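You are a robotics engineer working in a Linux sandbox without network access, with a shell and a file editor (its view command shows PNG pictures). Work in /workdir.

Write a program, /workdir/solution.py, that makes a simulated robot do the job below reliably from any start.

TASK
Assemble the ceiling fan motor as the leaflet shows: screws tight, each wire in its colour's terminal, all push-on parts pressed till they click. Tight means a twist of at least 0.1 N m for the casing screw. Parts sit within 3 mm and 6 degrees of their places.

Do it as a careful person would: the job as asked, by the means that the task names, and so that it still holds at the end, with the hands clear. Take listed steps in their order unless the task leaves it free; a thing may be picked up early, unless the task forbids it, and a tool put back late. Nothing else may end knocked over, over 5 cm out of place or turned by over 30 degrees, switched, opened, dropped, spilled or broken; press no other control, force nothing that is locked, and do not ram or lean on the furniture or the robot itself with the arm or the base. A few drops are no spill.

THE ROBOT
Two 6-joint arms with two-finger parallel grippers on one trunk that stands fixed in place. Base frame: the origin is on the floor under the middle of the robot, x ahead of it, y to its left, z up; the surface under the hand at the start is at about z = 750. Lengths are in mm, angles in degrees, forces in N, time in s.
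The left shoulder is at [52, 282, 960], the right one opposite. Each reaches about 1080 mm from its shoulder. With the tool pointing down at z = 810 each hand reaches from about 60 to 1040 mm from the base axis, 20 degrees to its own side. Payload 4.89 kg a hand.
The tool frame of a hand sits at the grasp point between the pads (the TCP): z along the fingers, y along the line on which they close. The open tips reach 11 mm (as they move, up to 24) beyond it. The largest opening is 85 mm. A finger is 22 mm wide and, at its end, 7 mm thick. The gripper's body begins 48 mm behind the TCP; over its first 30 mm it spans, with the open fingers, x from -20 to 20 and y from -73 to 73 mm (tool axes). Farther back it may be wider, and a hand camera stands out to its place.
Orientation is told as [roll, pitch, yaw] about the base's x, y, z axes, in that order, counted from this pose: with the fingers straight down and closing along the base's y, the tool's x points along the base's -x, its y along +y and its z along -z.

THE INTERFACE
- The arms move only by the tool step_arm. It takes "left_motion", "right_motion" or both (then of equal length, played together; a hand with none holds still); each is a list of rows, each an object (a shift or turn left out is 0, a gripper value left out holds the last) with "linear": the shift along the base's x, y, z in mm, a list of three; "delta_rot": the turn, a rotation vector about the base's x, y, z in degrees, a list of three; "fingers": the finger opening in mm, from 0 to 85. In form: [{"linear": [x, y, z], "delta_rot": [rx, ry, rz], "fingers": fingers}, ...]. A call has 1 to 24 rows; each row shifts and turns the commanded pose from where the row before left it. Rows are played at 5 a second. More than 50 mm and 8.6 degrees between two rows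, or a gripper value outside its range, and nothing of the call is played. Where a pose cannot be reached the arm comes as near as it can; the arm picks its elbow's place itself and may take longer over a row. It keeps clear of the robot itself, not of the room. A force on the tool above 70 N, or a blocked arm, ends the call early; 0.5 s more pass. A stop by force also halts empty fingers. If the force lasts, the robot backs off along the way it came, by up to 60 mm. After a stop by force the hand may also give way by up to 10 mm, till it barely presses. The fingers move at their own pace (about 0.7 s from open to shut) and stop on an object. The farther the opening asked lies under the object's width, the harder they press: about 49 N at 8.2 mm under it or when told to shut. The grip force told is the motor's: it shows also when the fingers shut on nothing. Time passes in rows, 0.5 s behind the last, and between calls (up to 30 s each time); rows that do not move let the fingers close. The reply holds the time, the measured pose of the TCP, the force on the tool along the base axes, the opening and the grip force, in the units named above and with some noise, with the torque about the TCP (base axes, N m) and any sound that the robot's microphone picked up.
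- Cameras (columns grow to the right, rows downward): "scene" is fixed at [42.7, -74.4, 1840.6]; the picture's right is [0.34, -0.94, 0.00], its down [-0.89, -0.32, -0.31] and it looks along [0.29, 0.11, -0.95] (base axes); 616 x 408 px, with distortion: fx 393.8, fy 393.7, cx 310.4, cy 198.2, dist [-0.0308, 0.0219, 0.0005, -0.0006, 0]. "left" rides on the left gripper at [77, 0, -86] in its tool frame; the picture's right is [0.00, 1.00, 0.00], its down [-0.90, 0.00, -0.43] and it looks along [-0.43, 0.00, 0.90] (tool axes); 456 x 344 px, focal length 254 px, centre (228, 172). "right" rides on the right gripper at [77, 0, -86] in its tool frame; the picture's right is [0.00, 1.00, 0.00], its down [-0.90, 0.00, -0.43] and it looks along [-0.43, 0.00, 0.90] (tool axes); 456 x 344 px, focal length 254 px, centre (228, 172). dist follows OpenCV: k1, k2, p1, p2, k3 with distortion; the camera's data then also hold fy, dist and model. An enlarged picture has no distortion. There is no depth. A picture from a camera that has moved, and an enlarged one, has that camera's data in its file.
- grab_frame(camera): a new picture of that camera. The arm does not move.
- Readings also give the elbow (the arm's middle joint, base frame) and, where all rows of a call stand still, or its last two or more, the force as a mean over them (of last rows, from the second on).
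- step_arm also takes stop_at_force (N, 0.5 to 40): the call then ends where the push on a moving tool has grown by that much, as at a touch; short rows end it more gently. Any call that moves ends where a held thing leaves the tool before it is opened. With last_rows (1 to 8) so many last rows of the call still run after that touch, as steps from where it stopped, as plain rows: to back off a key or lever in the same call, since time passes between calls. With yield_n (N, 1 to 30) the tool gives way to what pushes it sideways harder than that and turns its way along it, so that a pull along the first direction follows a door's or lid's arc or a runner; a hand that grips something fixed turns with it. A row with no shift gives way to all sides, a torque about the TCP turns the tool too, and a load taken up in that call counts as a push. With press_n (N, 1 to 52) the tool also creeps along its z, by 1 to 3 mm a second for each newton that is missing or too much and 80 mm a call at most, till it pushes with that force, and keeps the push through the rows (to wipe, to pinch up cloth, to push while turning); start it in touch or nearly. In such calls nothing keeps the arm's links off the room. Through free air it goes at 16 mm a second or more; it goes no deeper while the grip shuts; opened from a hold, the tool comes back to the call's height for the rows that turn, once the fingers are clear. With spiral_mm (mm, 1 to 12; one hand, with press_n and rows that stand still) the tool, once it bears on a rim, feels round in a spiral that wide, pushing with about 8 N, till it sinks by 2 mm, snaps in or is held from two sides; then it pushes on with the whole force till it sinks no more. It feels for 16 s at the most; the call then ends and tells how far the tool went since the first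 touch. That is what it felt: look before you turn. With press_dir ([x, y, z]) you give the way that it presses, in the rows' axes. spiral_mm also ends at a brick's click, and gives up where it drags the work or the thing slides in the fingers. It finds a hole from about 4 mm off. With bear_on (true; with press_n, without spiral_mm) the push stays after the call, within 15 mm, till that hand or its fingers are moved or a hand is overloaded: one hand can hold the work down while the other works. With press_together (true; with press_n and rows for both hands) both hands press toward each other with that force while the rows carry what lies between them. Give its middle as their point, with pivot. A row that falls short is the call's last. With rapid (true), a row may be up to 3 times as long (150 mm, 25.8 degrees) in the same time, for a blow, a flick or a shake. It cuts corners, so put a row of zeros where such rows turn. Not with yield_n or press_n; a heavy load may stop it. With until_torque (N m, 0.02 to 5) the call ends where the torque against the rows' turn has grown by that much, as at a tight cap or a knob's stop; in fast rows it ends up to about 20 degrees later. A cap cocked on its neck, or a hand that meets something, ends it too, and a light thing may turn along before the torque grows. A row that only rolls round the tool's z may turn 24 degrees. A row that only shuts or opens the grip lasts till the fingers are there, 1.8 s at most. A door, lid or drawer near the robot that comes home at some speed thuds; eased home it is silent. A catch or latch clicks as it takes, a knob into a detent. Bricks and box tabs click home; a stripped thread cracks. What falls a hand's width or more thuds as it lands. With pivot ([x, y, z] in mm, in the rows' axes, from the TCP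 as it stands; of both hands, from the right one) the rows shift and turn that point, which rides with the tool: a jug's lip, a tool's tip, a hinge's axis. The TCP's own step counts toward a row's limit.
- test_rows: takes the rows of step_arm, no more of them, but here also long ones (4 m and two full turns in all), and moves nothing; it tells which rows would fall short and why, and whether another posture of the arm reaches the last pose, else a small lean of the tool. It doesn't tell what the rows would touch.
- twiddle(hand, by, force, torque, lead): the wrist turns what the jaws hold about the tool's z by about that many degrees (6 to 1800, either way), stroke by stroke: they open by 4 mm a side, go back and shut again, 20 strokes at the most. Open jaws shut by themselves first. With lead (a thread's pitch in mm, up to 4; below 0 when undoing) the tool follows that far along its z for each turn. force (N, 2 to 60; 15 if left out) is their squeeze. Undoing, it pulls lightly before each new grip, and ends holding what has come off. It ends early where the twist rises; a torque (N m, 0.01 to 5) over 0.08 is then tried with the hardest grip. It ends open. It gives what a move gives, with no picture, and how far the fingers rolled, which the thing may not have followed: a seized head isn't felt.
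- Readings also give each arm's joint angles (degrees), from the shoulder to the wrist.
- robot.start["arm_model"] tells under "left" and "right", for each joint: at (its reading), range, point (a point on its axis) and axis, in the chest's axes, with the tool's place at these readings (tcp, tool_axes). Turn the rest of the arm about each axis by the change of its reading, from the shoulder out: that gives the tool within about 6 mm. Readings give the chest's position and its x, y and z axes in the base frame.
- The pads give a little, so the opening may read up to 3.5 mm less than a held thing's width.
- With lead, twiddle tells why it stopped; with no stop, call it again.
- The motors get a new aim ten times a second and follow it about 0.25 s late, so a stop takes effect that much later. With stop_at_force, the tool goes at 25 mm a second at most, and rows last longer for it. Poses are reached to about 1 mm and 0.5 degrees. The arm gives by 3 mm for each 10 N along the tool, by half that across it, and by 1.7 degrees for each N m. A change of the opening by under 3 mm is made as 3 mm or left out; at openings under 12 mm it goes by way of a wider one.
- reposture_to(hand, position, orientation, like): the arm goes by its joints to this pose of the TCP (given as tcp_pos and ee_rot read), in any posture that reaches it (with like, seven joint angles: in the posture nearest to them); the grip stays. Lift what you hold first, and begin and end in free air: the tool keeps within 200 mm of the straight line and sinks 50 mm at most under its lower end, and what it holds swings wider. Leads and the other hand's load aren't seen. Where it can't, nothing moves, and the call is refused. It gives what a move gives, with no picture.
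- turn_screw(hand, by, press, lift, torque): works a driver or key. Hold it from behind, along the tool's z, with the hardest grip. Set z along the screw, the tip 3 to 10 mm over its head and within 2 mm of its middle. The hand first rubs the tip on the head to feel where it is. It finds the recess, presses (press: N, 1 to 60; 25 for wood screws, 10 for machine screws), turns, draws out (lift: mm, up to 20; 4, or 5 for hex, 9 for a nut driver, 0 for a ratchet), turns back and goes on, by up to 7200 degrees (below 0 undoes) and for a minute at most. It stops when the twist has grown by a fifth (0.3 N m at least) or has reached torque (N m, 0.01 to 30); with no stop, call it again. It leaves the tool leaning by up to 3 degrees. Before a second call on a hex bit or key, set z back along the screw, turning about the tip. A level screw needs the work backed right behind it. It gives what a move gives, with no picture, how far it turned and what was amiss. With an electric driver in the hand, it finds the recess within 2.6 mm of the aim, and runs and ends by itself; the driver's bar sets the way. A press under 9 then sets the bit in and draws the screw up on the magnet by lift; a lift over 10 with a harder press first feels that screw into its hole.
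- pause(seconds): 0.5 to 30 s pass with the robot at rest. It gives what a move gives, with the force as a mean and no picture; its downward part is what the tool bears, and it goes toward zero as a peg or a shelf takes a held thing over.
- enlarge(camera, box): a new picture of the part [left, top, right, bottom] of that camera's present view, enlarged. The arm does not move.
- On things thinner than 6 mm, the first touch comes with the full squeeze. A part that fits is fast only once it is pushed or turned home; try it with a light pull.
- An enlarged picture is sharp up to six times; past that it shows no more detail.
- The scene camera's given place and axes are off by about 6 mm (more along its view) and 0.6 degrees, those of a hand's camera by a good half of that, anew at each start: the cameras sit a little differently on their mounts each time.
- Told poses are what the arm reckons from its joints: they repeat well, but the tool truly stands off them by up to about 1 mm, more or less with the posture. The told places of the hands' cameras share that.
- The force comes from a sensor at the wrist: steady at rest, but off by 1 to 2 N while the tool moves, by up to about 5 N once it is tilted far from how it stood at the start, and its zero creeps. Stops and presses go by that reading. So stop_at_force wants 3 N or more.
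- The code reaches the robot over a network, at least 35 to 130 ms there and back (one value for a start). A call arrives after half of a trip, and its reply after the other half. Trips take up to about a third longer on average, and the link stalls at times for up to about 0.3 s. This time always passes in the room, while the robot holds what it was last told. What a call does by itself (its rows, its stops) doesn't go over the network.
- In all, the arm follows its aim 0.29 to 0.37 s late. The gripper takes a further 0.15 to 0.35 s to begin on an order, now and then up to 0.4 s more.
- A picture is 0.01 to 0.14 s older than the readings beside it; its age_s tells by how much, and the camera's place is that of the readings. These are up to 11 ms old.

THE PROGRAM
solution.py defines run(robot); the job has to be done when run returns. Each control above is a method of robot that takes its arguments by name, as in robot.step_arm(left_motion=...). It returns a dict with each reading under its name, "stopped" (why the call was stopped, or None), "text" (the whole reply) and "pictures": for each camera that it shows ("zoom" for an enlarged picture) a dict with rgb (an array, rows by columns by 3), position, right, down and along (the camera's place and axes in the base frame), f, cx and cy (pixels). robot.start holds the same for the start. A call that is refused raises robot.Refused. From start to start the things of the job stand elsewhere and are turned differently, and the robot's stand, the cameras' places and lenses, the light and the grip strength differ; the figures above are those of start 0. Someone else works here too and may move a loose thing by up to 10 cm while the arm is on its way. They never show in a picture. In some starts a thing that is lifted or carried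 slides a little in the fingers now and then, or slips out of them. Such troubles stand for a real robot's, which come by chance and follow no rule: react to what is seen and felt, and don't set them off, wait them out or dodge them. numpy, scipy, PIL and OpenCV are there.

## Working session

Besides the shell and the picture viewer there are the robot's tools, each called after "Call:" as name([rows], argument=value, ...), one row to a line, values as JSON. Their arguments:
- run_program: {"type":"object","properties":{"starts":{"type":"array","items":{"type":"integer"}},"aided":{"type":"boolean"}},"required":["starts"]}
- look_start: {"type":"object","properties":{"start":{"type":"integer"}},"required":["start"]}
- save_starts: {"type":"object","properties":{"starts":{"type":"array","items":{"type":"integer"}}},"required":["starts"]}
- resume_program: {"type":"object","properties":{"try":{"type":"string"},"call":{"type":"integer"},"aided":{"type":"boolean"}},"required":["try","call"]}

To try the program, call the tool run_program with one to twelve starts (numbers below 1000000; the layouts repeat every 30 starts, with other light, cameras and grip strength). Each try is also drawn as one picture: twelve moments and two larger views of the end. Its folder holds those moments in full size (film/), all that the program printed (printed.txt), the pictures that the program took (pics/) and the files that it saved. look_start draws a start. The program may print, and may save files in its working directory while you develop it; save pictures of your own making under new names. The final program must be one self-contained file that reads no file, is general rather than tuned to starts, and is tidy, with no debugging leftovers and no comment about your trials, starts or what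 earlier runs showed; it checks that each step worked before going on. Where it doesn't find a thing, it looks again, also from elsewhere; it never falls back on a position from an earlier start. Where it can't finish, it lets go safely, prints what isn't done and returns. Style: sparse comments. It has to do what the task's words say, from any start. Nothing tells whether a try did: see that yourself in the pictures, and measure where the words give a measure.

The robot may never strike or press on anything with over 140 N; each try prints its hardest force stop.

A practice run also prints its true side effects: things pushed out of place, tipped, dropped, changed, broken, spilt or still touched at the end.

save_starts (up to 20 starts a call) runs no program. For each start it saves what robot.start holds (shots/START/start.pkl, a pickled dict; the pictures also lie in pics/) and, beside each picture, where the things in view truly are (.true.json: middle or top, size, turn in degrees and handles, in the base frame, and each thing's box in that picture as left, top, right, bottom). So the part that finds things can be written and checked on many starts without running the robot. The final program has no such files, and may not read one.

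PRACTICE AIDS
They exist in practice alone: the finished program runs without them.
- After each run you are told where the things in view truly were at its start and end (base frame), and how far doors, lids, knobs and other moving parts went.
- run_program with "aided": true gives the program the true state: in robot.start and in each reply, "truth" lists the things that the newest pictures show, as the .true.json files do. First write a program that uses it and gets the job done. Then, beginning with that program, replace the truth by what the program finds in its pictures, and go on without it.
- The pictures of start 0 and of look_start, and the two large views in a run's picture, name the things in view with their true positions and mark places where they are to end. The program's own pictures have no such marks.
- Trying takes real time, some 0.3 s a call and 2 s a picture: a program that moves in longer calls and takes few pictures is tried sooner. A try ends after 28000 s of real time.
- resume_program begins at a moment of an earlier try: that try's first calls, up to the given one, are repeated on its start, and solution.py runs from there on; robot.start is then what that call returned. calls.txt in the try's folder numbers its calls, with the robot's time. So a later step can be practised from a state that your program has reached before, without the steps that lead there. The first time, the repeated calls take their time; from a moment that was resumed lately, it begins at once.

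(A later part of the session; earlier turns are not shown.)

Call:
run_program(starts=[180,182,183,184,187,188,189,190,191,192,197,199])

```text
start 180: the program ran to its end; ended at 2286 s after 982 calls; force stops 0; side effects: none; picture: runs/048_start180/film.png
truly, at the start (base frame, mm): fan rotor middle [524.0, -105.0, 773.0], turned -90.0 degrees; wound stator middle [339.0, -105.0, 828.0], turned -177.0 degrees; brass spacer middle [264.0, 418.0, 770.0], turned 114.0 degrees; upper fan casing middle [512.0, 459.0, 784.0], turned 163.0 degrees; stop collar middle [314.0, 260.0, 775.0], turned -90.0 degrees; red-sealed bearing middle [314.0, 455.0, 775.0], turned -90.0 degrees; blue-sealed bearing middle [314.0, 385.0, 775.0], turned -90.0 degrees; casing screw middle [360.0, 352.0, 766.0], turned -37.0 degrees; casing screw middle [249.0, -75.0, 754.0], turned -107.0 degrees; nylon terminal holder middle [280.0, 50.0, 771.0], turned -142.0 degrees; running capacitor middle [295.0, -254.0, 775.0], turned -116.0 degrees; red wire tail middle [474.0, -220.0, 798.0], turned -90.0 degrees; blue wire tail middle [384.0, -220.0, 798.0], turned -90.0 degrees; black wire tail middle [429.0, -220.0, 798.0], turned -90.0 degrees; rubber shaft cap middle [601.0, -279.0, 770.0], turned 44.0 degrees; fan leaflet middle [788.0, 123.0, 883.0], turned -80.0 degrees
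truly, at the end (base frame, mm): fan rotor middle [466.0, 109.0, 785.0], turned -61.0 degrees; wound stator middle [466.0, 110.0, 829.0], turned -179.0 degrees; brass spacer middle [466.0, 109.0, 805.0], turned 101.0 degrees; upper fan casing middle [466.0, 109.0, 811.0], turned 149.0 degrees; stop collar middle [466.0, 110.0, 841.0], turned -92.0 degrees; blue-sealed bearing middle [466.0, 109.0, 831.0], turned -91.0 degrees; casing screw middle [424.0, 186.0, 790.0], turned -15.0 degrees; casing screw middle [553.0, 108.0, 790.0], turned -168.0 degrees; casing screw middle [421.0, 35.0, 790.0], turned -98.0 degrees; nylon terminal holder middle [466.0, 116.0, 856.0], turned -92.0 degrees; running capacitor middle [467.0, 142.0, 873.0], turned -169.0 degrees; red wire tail middle [449.0, 79.0, 887.0], turned -91.0 degrees; blue wire tail middle [465.0, 79.0, 887.0], turned -91.0 degrees; black wire tail middle [481.0, 78.0, 887.0], turned -91.0 degrees; rubber shaft cap middle [466.0, 110.0, 886.0], turned 133.0 degrees

start 182: the program ran to its end; ended at 2065 s after 893 calls; force stops 0; side effects: none; picture: runs/048_start182/film.png
truly, at the start (base frame, mm): fan rotor middle [524.0, -205.0, 773.0], turned -90.0 degrees; wound stator middle [354.0, -195.0, 828.0], turned -70.0 degrees; brass spacer middle [260.0, 155.0, 770.0], turned 28.0 degrees; upper fan casing middle [489.0, 285.0, 784.0], turned -65.0 degrees; stop collar middle [314.0, 160.0, 775.0], turned -90.0 degrees; red-sealed bearing middle [314.0, 355.0, 775.0], turned -90.0 degrees; blue-sealed bearing middle [314.0, 285.0, 775.0], turned -90.0 degrees; casing screw middle [266.0, 248.0, 766.0], turned -11.0 degrees; casing screw middle [277.0, 350.0, 766.0], turned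 27.0 degrees; casing screw middle [341.0, 103.0, 766.0], turned 93.0 degrees; nylon terminal holder middle [308.0, -25.0, 771.0], turned -1.0 degrees; running capacitor middle [264.0, -301.0, 775.0], turned -100.0 degrees; red wire tail middle [474.0, -320.0, 798.0], turned -90.0 degrees; blue wire tail middle [384.0, -320.0, 798.0], turned -90.0 degrees; black wire tail middle [429.0, -320.0, 798.0], turned -90.0 degrees; rubber shaft cap middle [618.0, -374.0, 770.0], turned -145.0 degrees
truly, at the end (base frame, mm): fan rotor middle [466.0, 9.0, 785.0], turned -60.0 degrees; wound stator middle [466.0, 10.0, 829.0], turned -71.0 degrees; brass spacer middle [467.0, 10.0, 805.0], turned 37.0 degrees; upper fan casing middle [466.0, 10.0, 811.0], turned -91.0 degrees; stop collar middle [466.0, 10.0, 842.0], turned -90.0 degrees; red-sealed bearing middle [466.0, 10.0, 772.0], turned -91.0 degrees; blue-sealed bearing middle [466.0, 10.0, 831.0], turned -91.0 degrees; casing screw middle [422.0, -65.0, 790.0], turned -51.0 degrees; casing screw middle [424.0, 86.0, 790.0], turned -175.0 degrees; casing screw middle [553.0, 8.0, 790.0], turned -123.0 degrees; nylon terminal holder middle [466.0, 17.0, 856.0], turned -90.0 degrees; running capacitor middle [467.0, 44.0, 872.0], turned 9.0 degrees; red wire tail middle [451.0, -20.0, 887.0], turned -90.0 degrees; blue wire tail middle [467.0, -20.0, 887.0], turned -90.0 degrees; black wire tail middle [483.0, -20.0, 887.0], turned -91.0 degrees; rubber shaft cap middle [466.0, 10.0, 886.0], turned -57.0 degrees

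start 183: the program ran to its end; ended at 2280 s after 975 calls; force stops 0; side effects: none; picture: runs/048_start183/film.png
truly, at the start (base frame, mm): fan rotor middle [624.0, -255.0, 773.0], turned -90.0 degrees; wound stator middle [454.0, -245.0, 828.0], turned -70.0 degrees; brass spacer middle [473.0, 131.0, 770.0], turned 174.0 degrees; upper fan casing middle [618.0, 313.0, 784.0], turned -174.0 degrees; stop collar middle [414.0, 110.0, 775.0], turned -90.0 degrees; red-sealed bearing middle [414.0, 305.0, 775.0], turned -90.0 degrees; blue-sealed bearing middle [414.0, 235.0, 775.0], turned -90.0 degrees; casing screw middle [337.0, 149.0, 754.0], turned 159.0 degrees; casing screw middle [589.0, 143.0, 766.0], turned 1.0 degrees; casing screw middle [339.0, 92.0, 754.0], turned 136.0 degrees; nylon terminal holder middle [399.0, -29.0, 771.0], turned -47.0 degrees; running capacitor middle [381.0, -439.0, 775.0], turned -26.0 degrees; red wire tail middle [574.0, -370.0, 798.0], turned -90.0 degrees; blue wire tail middle [484.0, -370.0, 798.0], turned -90.0 degrees; black wire tail middle [529.0, -370.0, 798.0], turned -90.0 degrees; rubber shaft cap middle [724.0, -391.0, 770.0], turned 170.0 degrees
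truly, at the end (base frame, mm): wound stator middle [566.0, -41.0, 829.0], turned -73.0 degrees; brass spacer middle [566.0, -40.0, 805.0], turned -180.0 degrees; upper fan casing middle [565.0, -41.0, 811.0], turned 149.0 degrees; stop collar middle [565.0, -41.0, 842.0], turned -108.0 degrees; red-sealed bearing middle [566.0, -41.0, 772.0], turned -90.0 degrees; blue-sealed bearing middle [565.0, -41.0, 831.0], turned -91.0 degrees; casing screw middle [523.0, 35.0, 790.0], turned 1.0 degrees; casing screw middle [653.0, -42.0, 790.0], turned -137.0 degrees; casing screw middle [521.0, -116.0, 790.0], turned 175.0 degrees; nylon terminal holder middle [566.0, -34.0, 856.0], turned -92.0 degrees; running capacitor middle [566.0, -8.0, 873.0], turned -169.0 degrees; red wire tail middle [549.0, -71.0, 887.0], turned -91.0 degrees; blue wire tail middle [565.0, -71.0, 887.0], turned -90.0 degrees; black wire tail middle [581.0, -72.0, 887.0], turned -90.0 degrees; rubber shaft cap middle [566.0, -41.0, 886.0], turned -102.0 degrees

start 184: the program ran to its end; ended at 2361 s after 1002 calls; force stops 0; side effects: none; picture: runs/048_start184/film.png
truly, at the start (base frame, mm): fan rotor middle [574.0, -155.0, 773.0], turned -90.0 degrees; wound stator middle [404.0, -145.0, 828.0], turned -70.0 degrees; brass spacer middle [336.0, 275.0, 770.0], turned -177.0 degrees; upper fan casing middle [545.0, 441.0, 784.0], turned 20.0 degrees; stop collar middle [364.0, 210.0, 775.0], turned -90.0 degrees; red-sealed bearing middle [364.0, 405.0, 775.0], turned -90.0 degrees; blue-sealed bearing middle [364.0, 335.0, 775.0], turned -90.0 degrees; casing screw middle [526.0, 231.0, 766.0], turned 44.0 degrees; casing screw middle [324.0, 369.0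, 766.0], turned 76.0 degrees; casing screw middle [326.0, 98.0, 766.0], turned -169.0 degrees; nylon terminal holder middle [353.0, -8.0, 771.0], turned -78.0 degrees; running capacitor middle [347.0, -330.0, 775.0], turned -153.0 degrees; red wire tail middle [524.0, -270.0, 798.0], turned -90.0 degrees; blue wire tail middle [434.0, -270.0, 798.0], turned -90.0 degrees; black wire tail middle [479.0, -270.0, 798.0], turned -90.0 degrees; rubber shaft cap middle [616.0, -323.0, 770.0], turned -128.0 degrees
truly, at the end (base frame, mm): fan rotor middle [515.0, 59.0, 785.0], turned -60.0 degrees; wound stator middle [515.0, 58.0, 829.0], turned -73.0 degrees; brass spacer middle [515.0, 58.0, 805.0], turned 175.0 degrees; upper fan casing middle [515.0, 59.0, 811.0], turned 30.0 degrees; stop collar middle [515.0, 59.0, 842.0], turned -110.0 degrees; red-sealed bearing middle [515.0, 59.0, 772.0], turned -91.0 degrees; blue-sealed bearing middle [515.0, 59.0, 831.0], turned -91.0 degrees; casing screw middle [471.0, -17.0, 790.0], turned 85.0 degrees; casing screw middle [472.0, 134.0, 790.0], turned -170.0 degrees; casing screw middle [602.0, 58.0, 790.0], turned -134.0 degrees; nylon terminal holder middle [515.0, 65.0, 856.0], turned -91.0 degrees; running capacitor middle [516.0, 91.0, 873.0], turned -168.0 degrees; red wire tail middle [499.0, 28.0, 887.0], turned -91.0 degrees; blue wire tail middle [515.0, 28.0, 887.0], turned -91.0 degrees; black wire tail middle [531.0, 27.0, 887.0], turned -91.0 degrees; rubber shaft cap middle [515.0, 59.0, 886.0], turned -39.0 degrees

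start 187: the program ran to its end; ended at 2110 s after 937 calls; force stops 0; side effects: none; picture: runs/048_start187/film.png
truly, at the start (base frame, mm): fan rotor middle [524.0, -155.0, 773.0], turned -90.0 degrees; wound stator middle [289.0, -178.0, 824.0], turned -6.0 degrees; brass spacer middle [308.0, 449.0, 770.0], turned -19.0 degrees; upper fan casing middle [495.0, 429.0, 784.0], turned -21.0 degrees; stop collar middle [314.0, 210.0, 775.0], turned -90.0 degrees; red-sealed bearing middle [314.0, 405.0, 775.0], turned -90.0 degrees; blue-sealed bearing middle [314.0, 335.0, 775.0], turned -90.0 degrees; casing screw middle [277.0, 316.0, 766.0], turned 96.0 degrees; casing screw middle [330.0, 241.0, 766.0], turned -65.0 degrees; nylon terminal holder middle [276.0, -6.0, 771.0], turned 127.0 degrees; running capacitor middle [286.0, -318.0, 776.0], turned 120.0 degrees; red wire tail middle [474.0, -270.0, 798.0], turned -90.0 degrees; blue wire tail middle [384.0, -270.0, 798.0], turned -90.0 degrees; black wire tail middle [429.0, -270.0, 798.0], turned -90.0 degrees; rubber shaft cap middle [567.0, -323.0, 770.0], turned -33.0 degrees; fan leaflet middle [778.0, -10.0, 883.0], turned -81.0 degrees
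truly, at the end (base frame, mm): fan rotor middle [467.0, 60.0, 785.0], turned -60.0 degrees; wound stator middle [467.0, 61.0, 829.0], turned 53.0 degrees; brass spacer middle [467.0, 60.0, 805.0], turned -22.0 degrees; upper fan casing middle [467.0, 61.0, 811.0], turned 29.0 degrees; stop collar middle [467.0, 61.0, 841.0], turned -107.0 degrees; red-sealed bearing middle [467.0, 60.0, 772.0], turned -45.0 degrees; blue-sealed bearing middle [467.0, 61.0, 831.0], turned -91.0 degrees; casing screw middle [424.0, 136.0, 790.0], turned 79.0 degrees; casing screw middle [554.0, 59.0, 790.0], turned 82.0 degrees; casing screw middle [422.0, -15.0, 790.0], turned 91.0 degrees; nylon terminal holder middle [467.0, 67.0, 856.0], turned -91.0 degrees; running capacitor middle [467.0, 94.0, 873.0], turned 1.0 degrees; red wire tail middle [451.0, 30.0, 887.0], turned -90.0 degrees; blue wire tail middle [467.0, 30.0, 887.0], turned -90.0 degrees; black wire tail middle [483.0, 30.0, 887.0], turned -91.0 degrees; rubber shaft cap middle [467.0, 61.0, 886.0], turned 56.0 degrees

start 188: the program ran to its end; ended at 2207 s after 967 calls; force stops 0; side effects: none; picture: runs/048_start188/film.png
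truly, at the start (base frame, mm): fan rotor middle [524.0, -205.0, 773.0], turned -90.0 degrees; wound stator middle [354.0, -195.0, 828.0], turned -70.0 degrees; brass spacer middle [264.0, 369.0, 770.0], turned -60.0 degrees; upper fan casing middle [489.0, 285.0, 784.0], turned -65.0 degrees; stop collar middle [314.0, 160.0, 775.0], turned -90.0 degrees; red-sealed bearing middle [314.0, 355.0, 775.0], turned -90.0 degrees; blue-sealed bearing middle [314.0, 285.0, 775.0], turned -90.0 degrees; casing screw middle [233.0, -80.0, 754.0], turned 175.0 degrees; casing screw middle [237.0, 209.0, 754.0], turned 142.0 degrees; casing screw middle [236.0, -226.0, 754.0], turned 162.0 degrees; nylon terminal holder middle [303.0, -58.0, 771.0], turned -78.0 degrees; running capacitor middle [344.0, -306.0, 775.0], turned -106.0 degrees; red wire tail middle [474.0, -320.0, 798.0], turned -90.0 degrees; blue wire tail middle [384.0, -320.0, 798.0], turned -90.0 degrees; black wire tail middle [429.0, -320.0, 798.0], turned -90.0 degrees; rubber shaft cap middle [600.0, -360.0, 770.0], turned 8.0 degrees
truly, at the end (base frame, mm): fan rotor middle [464.0, 9.0, 785.0], turned -60.0 degrees; wound stator middle [465.0, 9.0, 829.0], turned -71.0 degrees; brass spacer middle [465.0, 8.0, 805.0], turned -68.0 degrees; upper fan casing middle [465.0, 9.0, 811.0], turned -87.0 degrees; stop collar middle [465.0, 9.0, 842.0], turned -90.0 degrees; red-sealed bearing middle [465.0, 9.0, 772.0], turned -89.0 degrees; blue-sealed bearing middle [465.0, 9.0, 831.0], turned -91.0 degrees; casing screw middle [421.0, 84.0, 790.0], turned 177.0 degrees; casing screw middle [552.0, 10.0, 790.0], turned -159.0 degrees; casing screw middle [422.0, -67.0, 790.0], turned 128.0 degrees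; nylon terminal holder middle [465.0, 15.0, 856.0], turned -91.0 degrees; running capacitor middle [465.0, 42.0, 872.0], turned -169.0 degrees; red wire tail middle [449.0, -22.0, 887.0], turned -90.0 degrees; blue wire tail middle [465.0, -22.0, 887.0], turned -90.0 degrees; black wire tail middle [481.0, -22.0, 887.0], turned -89.0 degrees; rubber shaft cap middle [465.0, 9.0, 886.0], turned 101.0 degrees

start 189: the program ran to its end; ended at 2219 s after 949 calls; force stops 0; side effects: none; picture: runs/048_start189/film.png
truly, at the start (base frame, mm): fan rotor middle [624.0, -205.0, 773.0], turned -90.0 degrees; wound stator middle [454.0, -195.0, 828.0], turned -70.0 degrees; brass spacer middle [386.0, 467.0, 761.0], turned 177.0 degrees; upper fan casing middle [608.0, 376.0, 784.0], turned 172.0 degrees; stop collar middle [414.0, 160.0, 775.0], turned -90.0 degrees; red-sealed bearing middle [414.0, 355.0, 775.0], turned -90.0 degrees; blue-sealed bearing middle [414.0, 285.0, 775.0], turned -90.0 degrees; casing screw middle [355.0, 118.0, 760.0], turned -138.0 degrees; casing screw middle [349.0, -107.0, 754.0], turned -26.0 degrees; nylon terminal holder middle [403.0, -58.0, 771.0], turned -78.0 degrees; running capacitor middle [397.0, -373.0, 775.0], turned -99.0 degrees; red wire tail middle [574.0, -320.0, 798.0], turned -90.0 degrees; blue wire tail middle [484.0, -320.0, 798.0], turned -90.0 degrees; black wire tail middle [529.0, -320.0, 798.0], turned -90.0 degrees; rubber shaft cap middle [702.0, -334.0, 770.0], turned -20.0 degrees; red screwdriver middle [529.0, -395.0, 777.0], turned -180.0 degrees
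truly, at the end (base frame, mm): fan rotor middle [566.0, 9.0, 785.0], turned -60.0 degrees; wound stator middle [566.0, 9.0, 829.0], turned -70.0 degrees; brass spacer middle [566.0, 9.0, 805.0], turned -73.0 degrees; upper fan casing middle [566.0, 9.0, 811.0], turned 150.0 degrees; stop collar middle [566.0, 9.0, 841.0], turned -91.0 degrees; red-sealed bearing middle [566.0, 9.0, 772.0], turned -90.0 degrees; blue-sealed bearing middle [566.0, 9.0, 831.0], turned -90.0 degrees; casing screw middle [653.0, 9.0, 790.0], turned -152.0 degrees; casing screw middle [523.0, 85.0, 790.0], turned -20.0 degrees; casing screw middle [522.0, -66.0, 790.0], turned -96.0 degrees; nylon terminal holder middle [566.0, 16.0, 856.0], turned -90.0 degrees; running capacitor middle [566.0, 42.0, 872.0], turned 172.0 degrees; red wire tail middle [550.0, -21.0, 887.0], turned -88.0 degrees; blue wire tail middle [566.0, -21.0, 887.0], turned -88.0 degrees; black wire tail middle [582.0, -21.0, 887.0], turned -88.0 degrees; rubber shaft cap middle [566.0, 9.0, 886.0], turned 72.0 degrees

start 190: the program ran to its end; ended at 2415 s after 1088 calls; force stops 0; side effects: none; picture: runs/048_start190/film.png
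truly, at the start (base frame, mm): fan rotor middle [474.0, -255.0, 773.0], turned -90.0 degrees; wound stator middle [304.0, -245.0, 828.0], turned -70.0 degrees; brass spacer middle [278.0, 377.0, 770.0], turned 5.0 degrees; upper fan casing middle [441.0, 293.0, 784.0], turned -159.0 degrees; stop collar middle [264.0, 110.0, 775.0], turned -90.0 degrees; red-sealed bearing middle [264.0, 305.0, 775.0], turned -90.0 degrees; blue-sealed bearing middle [264.0, 235.0, 775.0], turned -90.0 degrees; casing screw middle [216.0, 120.0, 766.0], turned 8.0 degrees; running capacitor middle [232.0, -390.0, 775.0], turned -56.0 degrees; red wire tail middle [424.0, -370.0, 798.0], turned -90.0 degrees; blue wire tail middle [334.0, -370.0, 798.0], turned -90.0 degrees; black wire tail middle [379.0, -370.0, 798.0], turned -90.0 degrees; rubber shaft cap middle [552.0, -403.0, 770.0], turned 46.0 degrees; fan leaflet middle [723.0, -46.0, 883.0], turned -98.0 degrees; lower fan casing middle [414.0, -40.0, 777.0], turned -90.0 degrees; red screwdriver middle [379.0, -445.0, 777.0], turned -180.0 degrees
truly, at the end (base frame, mm): wound stator middle [416.0, -40.0, 829.0], turned -72.0 degrees; upper fan casing middle [416.0, -41.0, 811.0], turned 148.0 degrees; stop collar middle [416.0, -41.0, 841.0], turned -109.0 degrees; blue-sealed bearing middle [416.0, -41.0, 831.0], turned -92.0 degrees; casing screw middle [371.0, -115.0, 790.0], turned 83.0 degrees; casing screw middle [503.0, -43.0, 790.0], turned -170.0 degrees; casing screw middle [375.0, 36.0, 790.0], turned -14.0 degrees; nylon terminal holder middle [416.0, -34.0, 856.0], turned -91.0 degrees; running capacitor middle [417.0, -7.0, 872.0], turned -33.0 degrees; red wire tail middle [400.0, -71.0, 887.0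], turned -91.0 degrees; blue wire tail middle [416.0, -71.0, 887.0], turned -92.0 degrees; black wire tail middle [432.0, -71.0, 887.0], turned -92.0 degrees; rubber shaft cap middle [416.0, -40.0, 886.0], turned 134.0 degrees

start 191: the program ran to its end; ended at 2067 s after 912 calls; force stops 0; side effects: none; picture: runs/048_start191/film.png
truly, at the start (base frame, mm): fan rotor middle [624.0, -255.0, 773.0], turned -90.0 degrees; wound stator middle [454.0, -245.0, 828.0], turned -70.0 degrees; brass spacer middle [368.0, 381.0, 770.0], turned 82.0 degrees; upper fan casing middle [589.0, 235.0, 784.0], turned -65.0 degrees; stop collar middle [414.0, 110.0, 775.0], turned -90.0 degrees; red-sealed bearing middle [414.0, 305.0, 775.0], turned -90.0 degrees; blue-sealed bearing middle [414.0, 235.0, 775.0], turned -90.0 degrees; casing screw middle [368.0, -29.0, 766.0], turned 29.0 degrees; casing screw middle [352.0, 196.0, 754.0], turned 138.0 degrees; casing screw middle [345.0, -243.0, 754.0], turned -158.0 degrees; nylon terminal holder middle [403.0, -108.0, 771.0], turned -78.0 degrees; running capacitor middle [435.0, -351.0, 775.0], turned -149.0 degrees; red wire tail middle [574.0, -370.0, 798.0], turned -90.0 degrees; blue wire tail middle [484.0, -370.0, 798.0], turned -90.0 degrees; black wire tail middle [529.0, -370.0, 798.0], turned -90.0 degrees; rubber shaft cap middle [725.0, -364.0, 770.0], turned -8.0 degrees
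truly, at the end (base frame, mm): fan rotor middle [566.0, -41.0, 785.0], turned -61.0 degrees; wound stator middle [566.0, -41.0, 829.0], turned -72.0 degrees; brass spacer middle [566.0, -41.0, 805.0], turned 82.0 degrees; upper fan casing middle [566.0, -41.0, 811.0], turned -91.0 degrees; stop collar middle [566.0, -41.0, 841.0], turned -92.0 degrees; red-sealed bearing middle [566.0, -41.0, 772.0], turned -91.0 degrees; blue-sealed bearing middle [566.0, -41.0, 831.0], turned -91.0 degrees; casing screw middle [522.0, -116.0, 790.0], turned 117.0 degrees; casing screw middle [524.0, 35.0, 790.0], turned 0.0 degrees; casing screw middle [653.0, -42.0, 790.0], turned -168.0 degrees; nylon terminal holder middle [567.0, -34.0, 856.0], turned -92.0 degrees; running capacitor middle [567.0, -8.0, 873.0], turned -169.0 degrees; red wire tail middle [550.0, -71.0, 887.0], turned -90.0 degrees; blue wire tail middle [566.0, -72.0, 887.0], turned -91.0 degrees; black wire tail middle [582.0, -72.0, 887.0], turned -91.0 degrees; rubber shaft cap middle [566.0, -41.0, 886.0], turned 80.0 degrees

start 192: the program ran to its end; ended at 2318 s after 992 calls; force stops 0; side effects: none; picture: runs/048_start192/film.png
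truly, at the start (base frame, mm): fan rotor middle [502.0, -259.0, 773.0], turned 10.0 degrees; wound stator middle [285.0, -248.0, 824.0], turned -159.0 degrees; brass spacer middle [311.0, 382.0, 770.0], turned 115.0 degrees; upper fan casing middle [493.0, 286.0, 784.0], turned -102.0 degrees; stop collar middle [314.0, 110.0, 775.0], turned -90.0 degrees; red-sealed bearing middle [314.0, 305.0, 775.0], turned -90.0 degrees; blue-sealed bearing middle [314.0, 235.0, 775.0], turned -90.0 degrees; casing screw middle [343.0, 18.0, 766.0], turned -84.0 degrees; casing screw middle [372.0, 75.0, 766.0], turned 169.0 degrees; nylon terminal holder middle [303.0, -108.0, 771.0], turned -78.0 degrees; running capacitor middle [276.0, -359.0, 776.0], turned 28.0 degrees; red wire tail middle [474.0, -370.0, 798.0], turned -90.0 degrees; blue wire tail middle [384.0, -370.0, 798.0], turned -90.0 degrees; black wire tail middle [429.0, -370.0, 798.0], turned -90.0 degrees; rubber shaft cap middle [611.0, -108.0, 770.0], turned -159.0 degrees; fan leaflet middle [769.0, -72.0, 883.0], turned -94.0 degrees
truly, at the end (base frame, mm): wound stator middle [465.0, -40.0, 829.0], turned -72.0 degrees; upper fan casing middle [465.0, -40.0, 811.0], turned -90.0 degrees; stop collar middle [465.0, -40.0, 842.0], turned -91.0 degrees; blue-sealed bearing middle [465.0, -40.0, 831.0], turned -90.0 degrees; casing screw middle [422.0, -116.0, 790.0], turned -47.0 degrees; casing screw middle [552.0, -41.0, 790.0], turned -138.0 degrees; casing screw middle [422.0, 35.0, 790.0], turned -30.0 degrees; nylon terminal holder middle [466.0, -34.0, 856.0], turned -91.0 degrees; running capacitor middle [466.0, -7.0, 873.0], turned 42.0 degrees; red wire tail middle [449.0, -70.0, 887.0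], turned -90.0 degrees; blue wire tail middle [465.0, -71.0, 887.0], turned -89.0 degrees; black wire tail middle [481.0, -71.0, 887.0], turned -90.0 degrees; rubber shaft cap middle [465.0, -40.0, 886.0], turned -71.0 degrees

start 197: the program ran to its end; ended at 2328 s after 1053 calls; force stops 0; side effects: none; picture: runs/048_start197/film.png
truly, at the start (base frame, mm): fan rotor middle [474.0, -205.0, 773.0], turned -90.0 degrees; wound stator middle [304.0, -195.0, 828.0], turned -70.0 degrees; brass spacer middle [188.0, 381.0, 761.0], turned -89.0 degrees; upper fan casing middle [494.0, 355.0, 784.0], turned -8.0 degrees; stop collar middle [264.0, 160.0, 775.0], turned -90.0 degrees; red-sealed bearing middle [264.0, 355.0, 775.0], turned -90.0 degrees; blue-sealed bearing middle [264.0, 285.0, 775.0], turned -90.0 degrees; casing screw middle [281.0, 197.0, 766.0], turned 94.0 degrees; casing screw middle [261.0, 128.0, 766.0], turned -139.0 degrees; nylon terminal holder middle [246.0, -39.0, 771.0], turned 146.0 degrees; running capacitor middle [241.0, -329.0, 776.0], turned 3.0 degrees; red wire tail middle [424.0, -320.0, 798.0], turned -90.0 degrees; blue wire tail middle [334.0, -320.0, 798.0], turned -90.0 degrees; black wire tail middle [379.0, -320.0, 798.0], turned -90.0 degrees; rubber shaft cap middle [522.0, -406.0, 770.0], turned -86.0 degrees; fan leaflet middle [721.0, 8.0, 883.0], turned -89.0 degrees
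truly, at the end (base frame, mm): fan rotor middle [416.0, 10.0, 785.0], turned -60.0 degrees; wound stator middle [416.0, 10.0, 829.0], turned -73.0 degrees; brass spacer middle [416.0, 10.0, 805.0], turned 108.0 degrees; upper fan casing middle [416.0, 11.0, 811.0], turned 30.0 degrees; stop collar middle [416.0, 10.0, 841.0], turned -120.0 degrees; blue-sealed bearing middle [416.0, 11.0, 831.0], turned -98.0 degrees; casing screw middle [372.0, -65.0, 790.0], turned 129.0 degrees; casing screw middle [373.0, 86.0, 790.0], turned 38.0 degrees; casing screw middle [503.0, 10.0, 790.0], turned -45.0 degrees; nylon terminal holder middle [416.0, 17.0, 856.0], turned -92.0 degrees; running capacitor middle [417.0, 44.0, 872.0], turned -57.0 degrees; red wire tail middle [400.0, -20.0, 887.0], turned -90.0 degrees; blue wire tail middle [416.0, -20.0, 887.0], turned -90.0 degrees; black wire tail middle [432.0, -21.0, 887.0], turned -90.0 degrees; rubber shaft cap middle [416.0, 10.0, 886.0], turned 5.0 degrees

start 199: the program ran to its end; ended at 2332 s after 1023 calls; force stops 2, the hardest at 72 N; side effects: none; picture: runs/048_start199/film.png
truly, at the start (base frame, mm): fan rotor middle [581.0, -180.0, 773.0], turned -179.0 degrees; wound stator middle [404.0, -195.0, 828.0], turned -70.0 degrees; brass spacer middle [316.0, 219.0, 770.0], turned -65.0 degrees; upper fan casing middle [539.0, 285.0, 784.0], turned -65.0 degrees; stop collar middle [364.0, 160.0, 775.0], turned -90.0 degrees; red-sealed bearing middle [364.0, 355.0, 775.0], turned -90.0 degrees; blue-sealed bearing middle [364.0, 285.0, 775.0], turned -90.0 degrees; casing screw middle [297.0, 399.0, 754.0], turned 150.0 degrees; casing screw middle [315.0, 328.0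, 764.0], turned -89.0 degrees; casing screw middle [348.0, 198.0, 766.0], turned 176.0 degrees; nylon terminal holder middle [304.0, -39.0, 770.0], turned -95.0 degrees; running capacitor middle [343.0, -333.0, 775.0], turned -130.0 degrees; red wire tail middle [524.0, -320.0, 798.0], turned -90.0 degrees; blue wire tail middle [434.0, -320.0, 798.0], turned -90.0 degrees; black wire tail middle [479.0, -320.0, 798.0], turned -90.0 degrees; rubber shaft cap middle [666.0, -334.0, 770.0], turned -92.0 degrees
truly, at the end (base frame, mm): fan rotor middle [515.0, 9.0, 785.0], turned -30.0 degrees; wound stator middle [516.0, 9.0, 829.0], turned 49.0 degrees; brass spacer middle [515.0, 9.0, 805.0], turned 45.0 degrees; upper fan casing middle [516.0, 9.0, 811.0], turned -91.0 degrees; stop collar middle [516.0, 9.0, 841.0], turned -121.0 degrees; red-sealed bearing middle [515.0, 9.0, 772.0], turned 30.0 degrees; blue-sealed bearing middle [516.0, 9.0, 831.0], turned -91.0 degrees; casing screw middle [471.0, -66.0, 790.0], turned -163.0 degrees; casing screw middle [473.0, 85.0, 790.0], turned -172.0 degrees; casing screw middle [602.0, 8.0, 790.0], turned -152.0 degrees; nylon terminal holder middle [516.0, 16.0, 856.0], turned -91.0 degrees; running capacitor middle [516.0, 42.0, 872.0], turned 172.0 degrees; red wire tail middle [500.0, -21.0, 887.0], turned -90.0 degrees; blue wire tail middle [516.0, -22.0, 887.0], turned -90.0 degrees; black wire tail middle [532.0, -22.0, 887.0], turned -91.0 degrees; rubber shaft cap middle [516.0, 9.0, 886.0], turned 90.0 degrees
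```

```bash
cd /workdir && ls dev && wc -l dev/*.py solution.py && grep -E "TROUBLE|FAILED|NOT HOME|leant" runs/048_*/log.txt | cut -c1-220
```

```text
arm.py
bench.py
build.py
core.py
d17.py
data.py
dbg.py
e1.py
e2.py
e3.py
e4.py
e5.py
e6.py
e7.py
final.py
geo.py
head.txt
insp.py
job.py
lib0.py
ll.sh
main.py
mv.py
parts.py
setup.py
sub.py
t1.py
t10.py
t11.py
t12.py
t13.py
t14.py
t15.py
t16.py
t17.py
t18.py
t19.py
t2.py
t20.py
t21.py
t22.py
t23.py
t24.py
t25.py
t26.py
t27.py
t28.py
t29.py
t3.py
t30.py
t31.py
t32.py
t4.py
t5.py
t6.py
t7.py
t8.py
t9.py
util.py
vv.py
work.py
x1.py
x10.py
x11.py
x2.py
x3.py
x4.py
x5.py
x6.py
x7.py
x8.py
x9.py
   193 dev/arm.py
   262 dev/bench.py
    15 dev/build.py
   393 dev/core.py
    47 dev/d17.py
     9 dev/data.py
    82 dev/dbg.py
    15 dev/e1.py
    33 dev/e2.py
    53 dev/e3.py
    12 dev/e4.py
    77 dev/e5.py
     8 dev/e6.py
    36 dev/e7.py
     8 dev/final.py
    80 dev/geo.py
    19 dev/insp.py
   481 dev/job.py
    35 dev/lib0.py
    14 dev/main.py
    10 dev/mv.py
   265 dev/parts.py
    48 dev/setup.py
     6 dev/sub.py
    26 dev/t1.py
    10 dev/t10.py
    21 dev/t11.py
    11 dev/t12.py
    31 dev/t13.py
    22 dev/t14.py
    22 dev/t15.py
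    21 dev/t16.py
    11 dev/t17.py
    15 dev/t18.py
    18 dev/t19.py
    31 dev/t2.py
    12 dev/t20.py
    16 dev/t21.py
    27 dev/t22.py
    13 dev/t23.py
    13 dev/t24.py
    14 dev/t25.py
    14 dev/t26.py
    17 dev/t27.py
    21 dev/t28.py
    30 dev/t29.py
     9 dev/t3.py
    15 dev/t30.py
    14 dev/t31.py
    16 dev/t32.py
    20 dev/t4.py
    18 dev/t5.py
    19 dev/t6.py
    23 dev/t7.py
    23 dev/t8.py
    18 dev/t9.py
    30 dev/util.py
    10 dev/vv.py
   406 dev/work.py
    45 dev/x1.py
    40 dev/x10.py
    24 dev/x11.py
    53 dev/x2.py
    40 dev/x3.py
    30 dev/x4.py
    24 dev/x5.py
    17 dev/x6.py
    12 dev/x7.py
    23 dev/x8.py
    21 dev/x9.py
  2151 solution.py
  5718 total
runs/048_start180/log.txt:#508 t1013 TROUBLE Miss("the bit has left the screw's recess")
runs/048_start183/log.txt:#390 t660 TROUBLE Trouble('the fingers missed the screw')
runs/048_start183/log.txt:#501 t1036 TROUBLE Miss("the bit has left the screw's recess")
runs/048_start183/log.txt:#662 t1720 TROUBLE Miss('a screw jams before its head is down')
runs/048_start184/log.txt:#468 t964 TROUBLE Miss('a screw jams before its head is down')
runs/048_start184/log.txt:#656 t1726 TROUBLE Miss('a screw jams before its head is down')
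runs/048_start188/log.txt:#486 t953 TROUBLE Miss("the bit has left the screw's recess")
runs/048_start188/log.txt:#562 t1285 TROUBLE Miss('a screw jams before its head is down')
runs/048_start189/log.txt:#577 t1374 TROUBLE Miss('a screw jams before its head is down')
runs/048_start190/log.txt:#284 t432 TROUBLE Trouble('the fingers missed the screw')
runs/048_start190/log.txt:#593 t1301 TROUBLE Miss("the bit has left the screw's recess")
runs/048_start190/log.txt:#705 t1752 TROUBLE Miss('a screw jams before its head is down')
runs/048_start192/log.txt:#347 t590 TROUBLE Miss('the screw did not change hands')
runs/048_start192/log.txt:#366 t633 TROUBLE Miss('the screw did not change hands')
runs/048_start192/log.txt:#385 t676 TROUBLE Miss('the screw did not change hands')
runs/048_start192/log.txt:#476 t836 TROUBLE Miss('the screw did not change hands')
runs/048_start197/log.txt:#352 t515 TROUBLE Trouble('the right arm was stopped on its way')
runs/048_start197/log.txt:#362 t529 TROUBLE Trouble('the right arm was stopped on its way')
runs/048_start197/log.txt:#394 t588 TROUBLE Trouble('the screw slipped out')
runs/048_start197/log.txt:#626 t1197 TROUBLE Miss('a screw jams before its head is down')
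runs/048_start199/log.txt:#326 t556 TROUBLE Trouble('the fingers missed the screw')
runs/048_start199/log.txt:#348 t590 TROUBLE Trouble('the fingers missed the screw')
runs/048_start199/log.txt:#468 t784 TROUBLE Trouble('the fingers missed the screw')
runs/048_start199/log.txt:#953 t2194 TROUBLE Trouble('the fingers missed the rubber cap')
runs/048_start199/log.txt:#973 t2224 TROUBLE Trouble('the fingers missed the rubber cap')
```

```bash
cd /workdir && cat dev/final.py dev/head.txt dev/build.py dev/main.py
```

```text
import re,ast
src=''.join(open(f'/workdir/dev/{f}.py').read() for f in ('core','parts','arm','setup','bench','work','job','main'))
src=re.sub(r'^ *note\(.*\)\n','',src,flags=re.M)
src=open('/workdir/dev/head.txt').read()+src
assert 'note(' not in src
ast.parse(src)
open('/workdir/solution.py','w').write(src)
print(len(src.split('\n')),'lines; longest',max(map(len,src.split('\n'))))
"""Assembles the ceiling fan motor with both arms.

The hand cameras find each part by its edges. A part that lies is stood up by passing it from hand to hand; then it is
guided into its place by touch and checked by its click, its height or a second look.
"""

import sys,glob
# build.py test.py [RUN_START:CALL ...]  -> solution.py
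src=''.join(open(f'/workdir/dev/{f}.py').read() for f in ('core','parts','arm','setup','bench','work','job','dbg'))
src+='\nSTATES={}\n'
for a in sys.argv[2:]:
    run,call=a.split(':'); r,s=run.split('_'); call,*t=call.split('@')
    src+=f"STATES[{a!r}]=list({open(f'/workdir/runs/{int(r):03d}_start{s}/state{int(call):04d}.txt').read()})\n"
    if t: src+=f"STATES[{a!r}][2]={t[0]}\n"
import pickle
src+='STARTS='+repr({s:pickle.load(open(f'/workdir/shots/{s}/start.pkl','rb'))['left_tcp_pos'] for s in range(20)})+'''
def which(robot): return min(STARTS,key=lambda s:np.linalg.norm(np.subtract(STARTS[s],robot.start['left_tcp_pos'])))
'''
src+=open('/workdir/dev/'+sys.argv[1]).read()
compile(src,'solution.py','exec')
open('/workdir/solution.py','w').write(src)


def run(robot):
    fitter = Fitter(robot)
    steps = fitter.steps()
    for index, (_, step, *arguments) in enumerate(steps):
        try:
            step(*arguments)
        except Stuck as reason:
            print(f"Stopped because {reason}. Not done: {', '.join(name for name, *_ in steps[index:])}.")
            break
    else:
        print("The motor is assembled.")
    fitter.withdraw()
```

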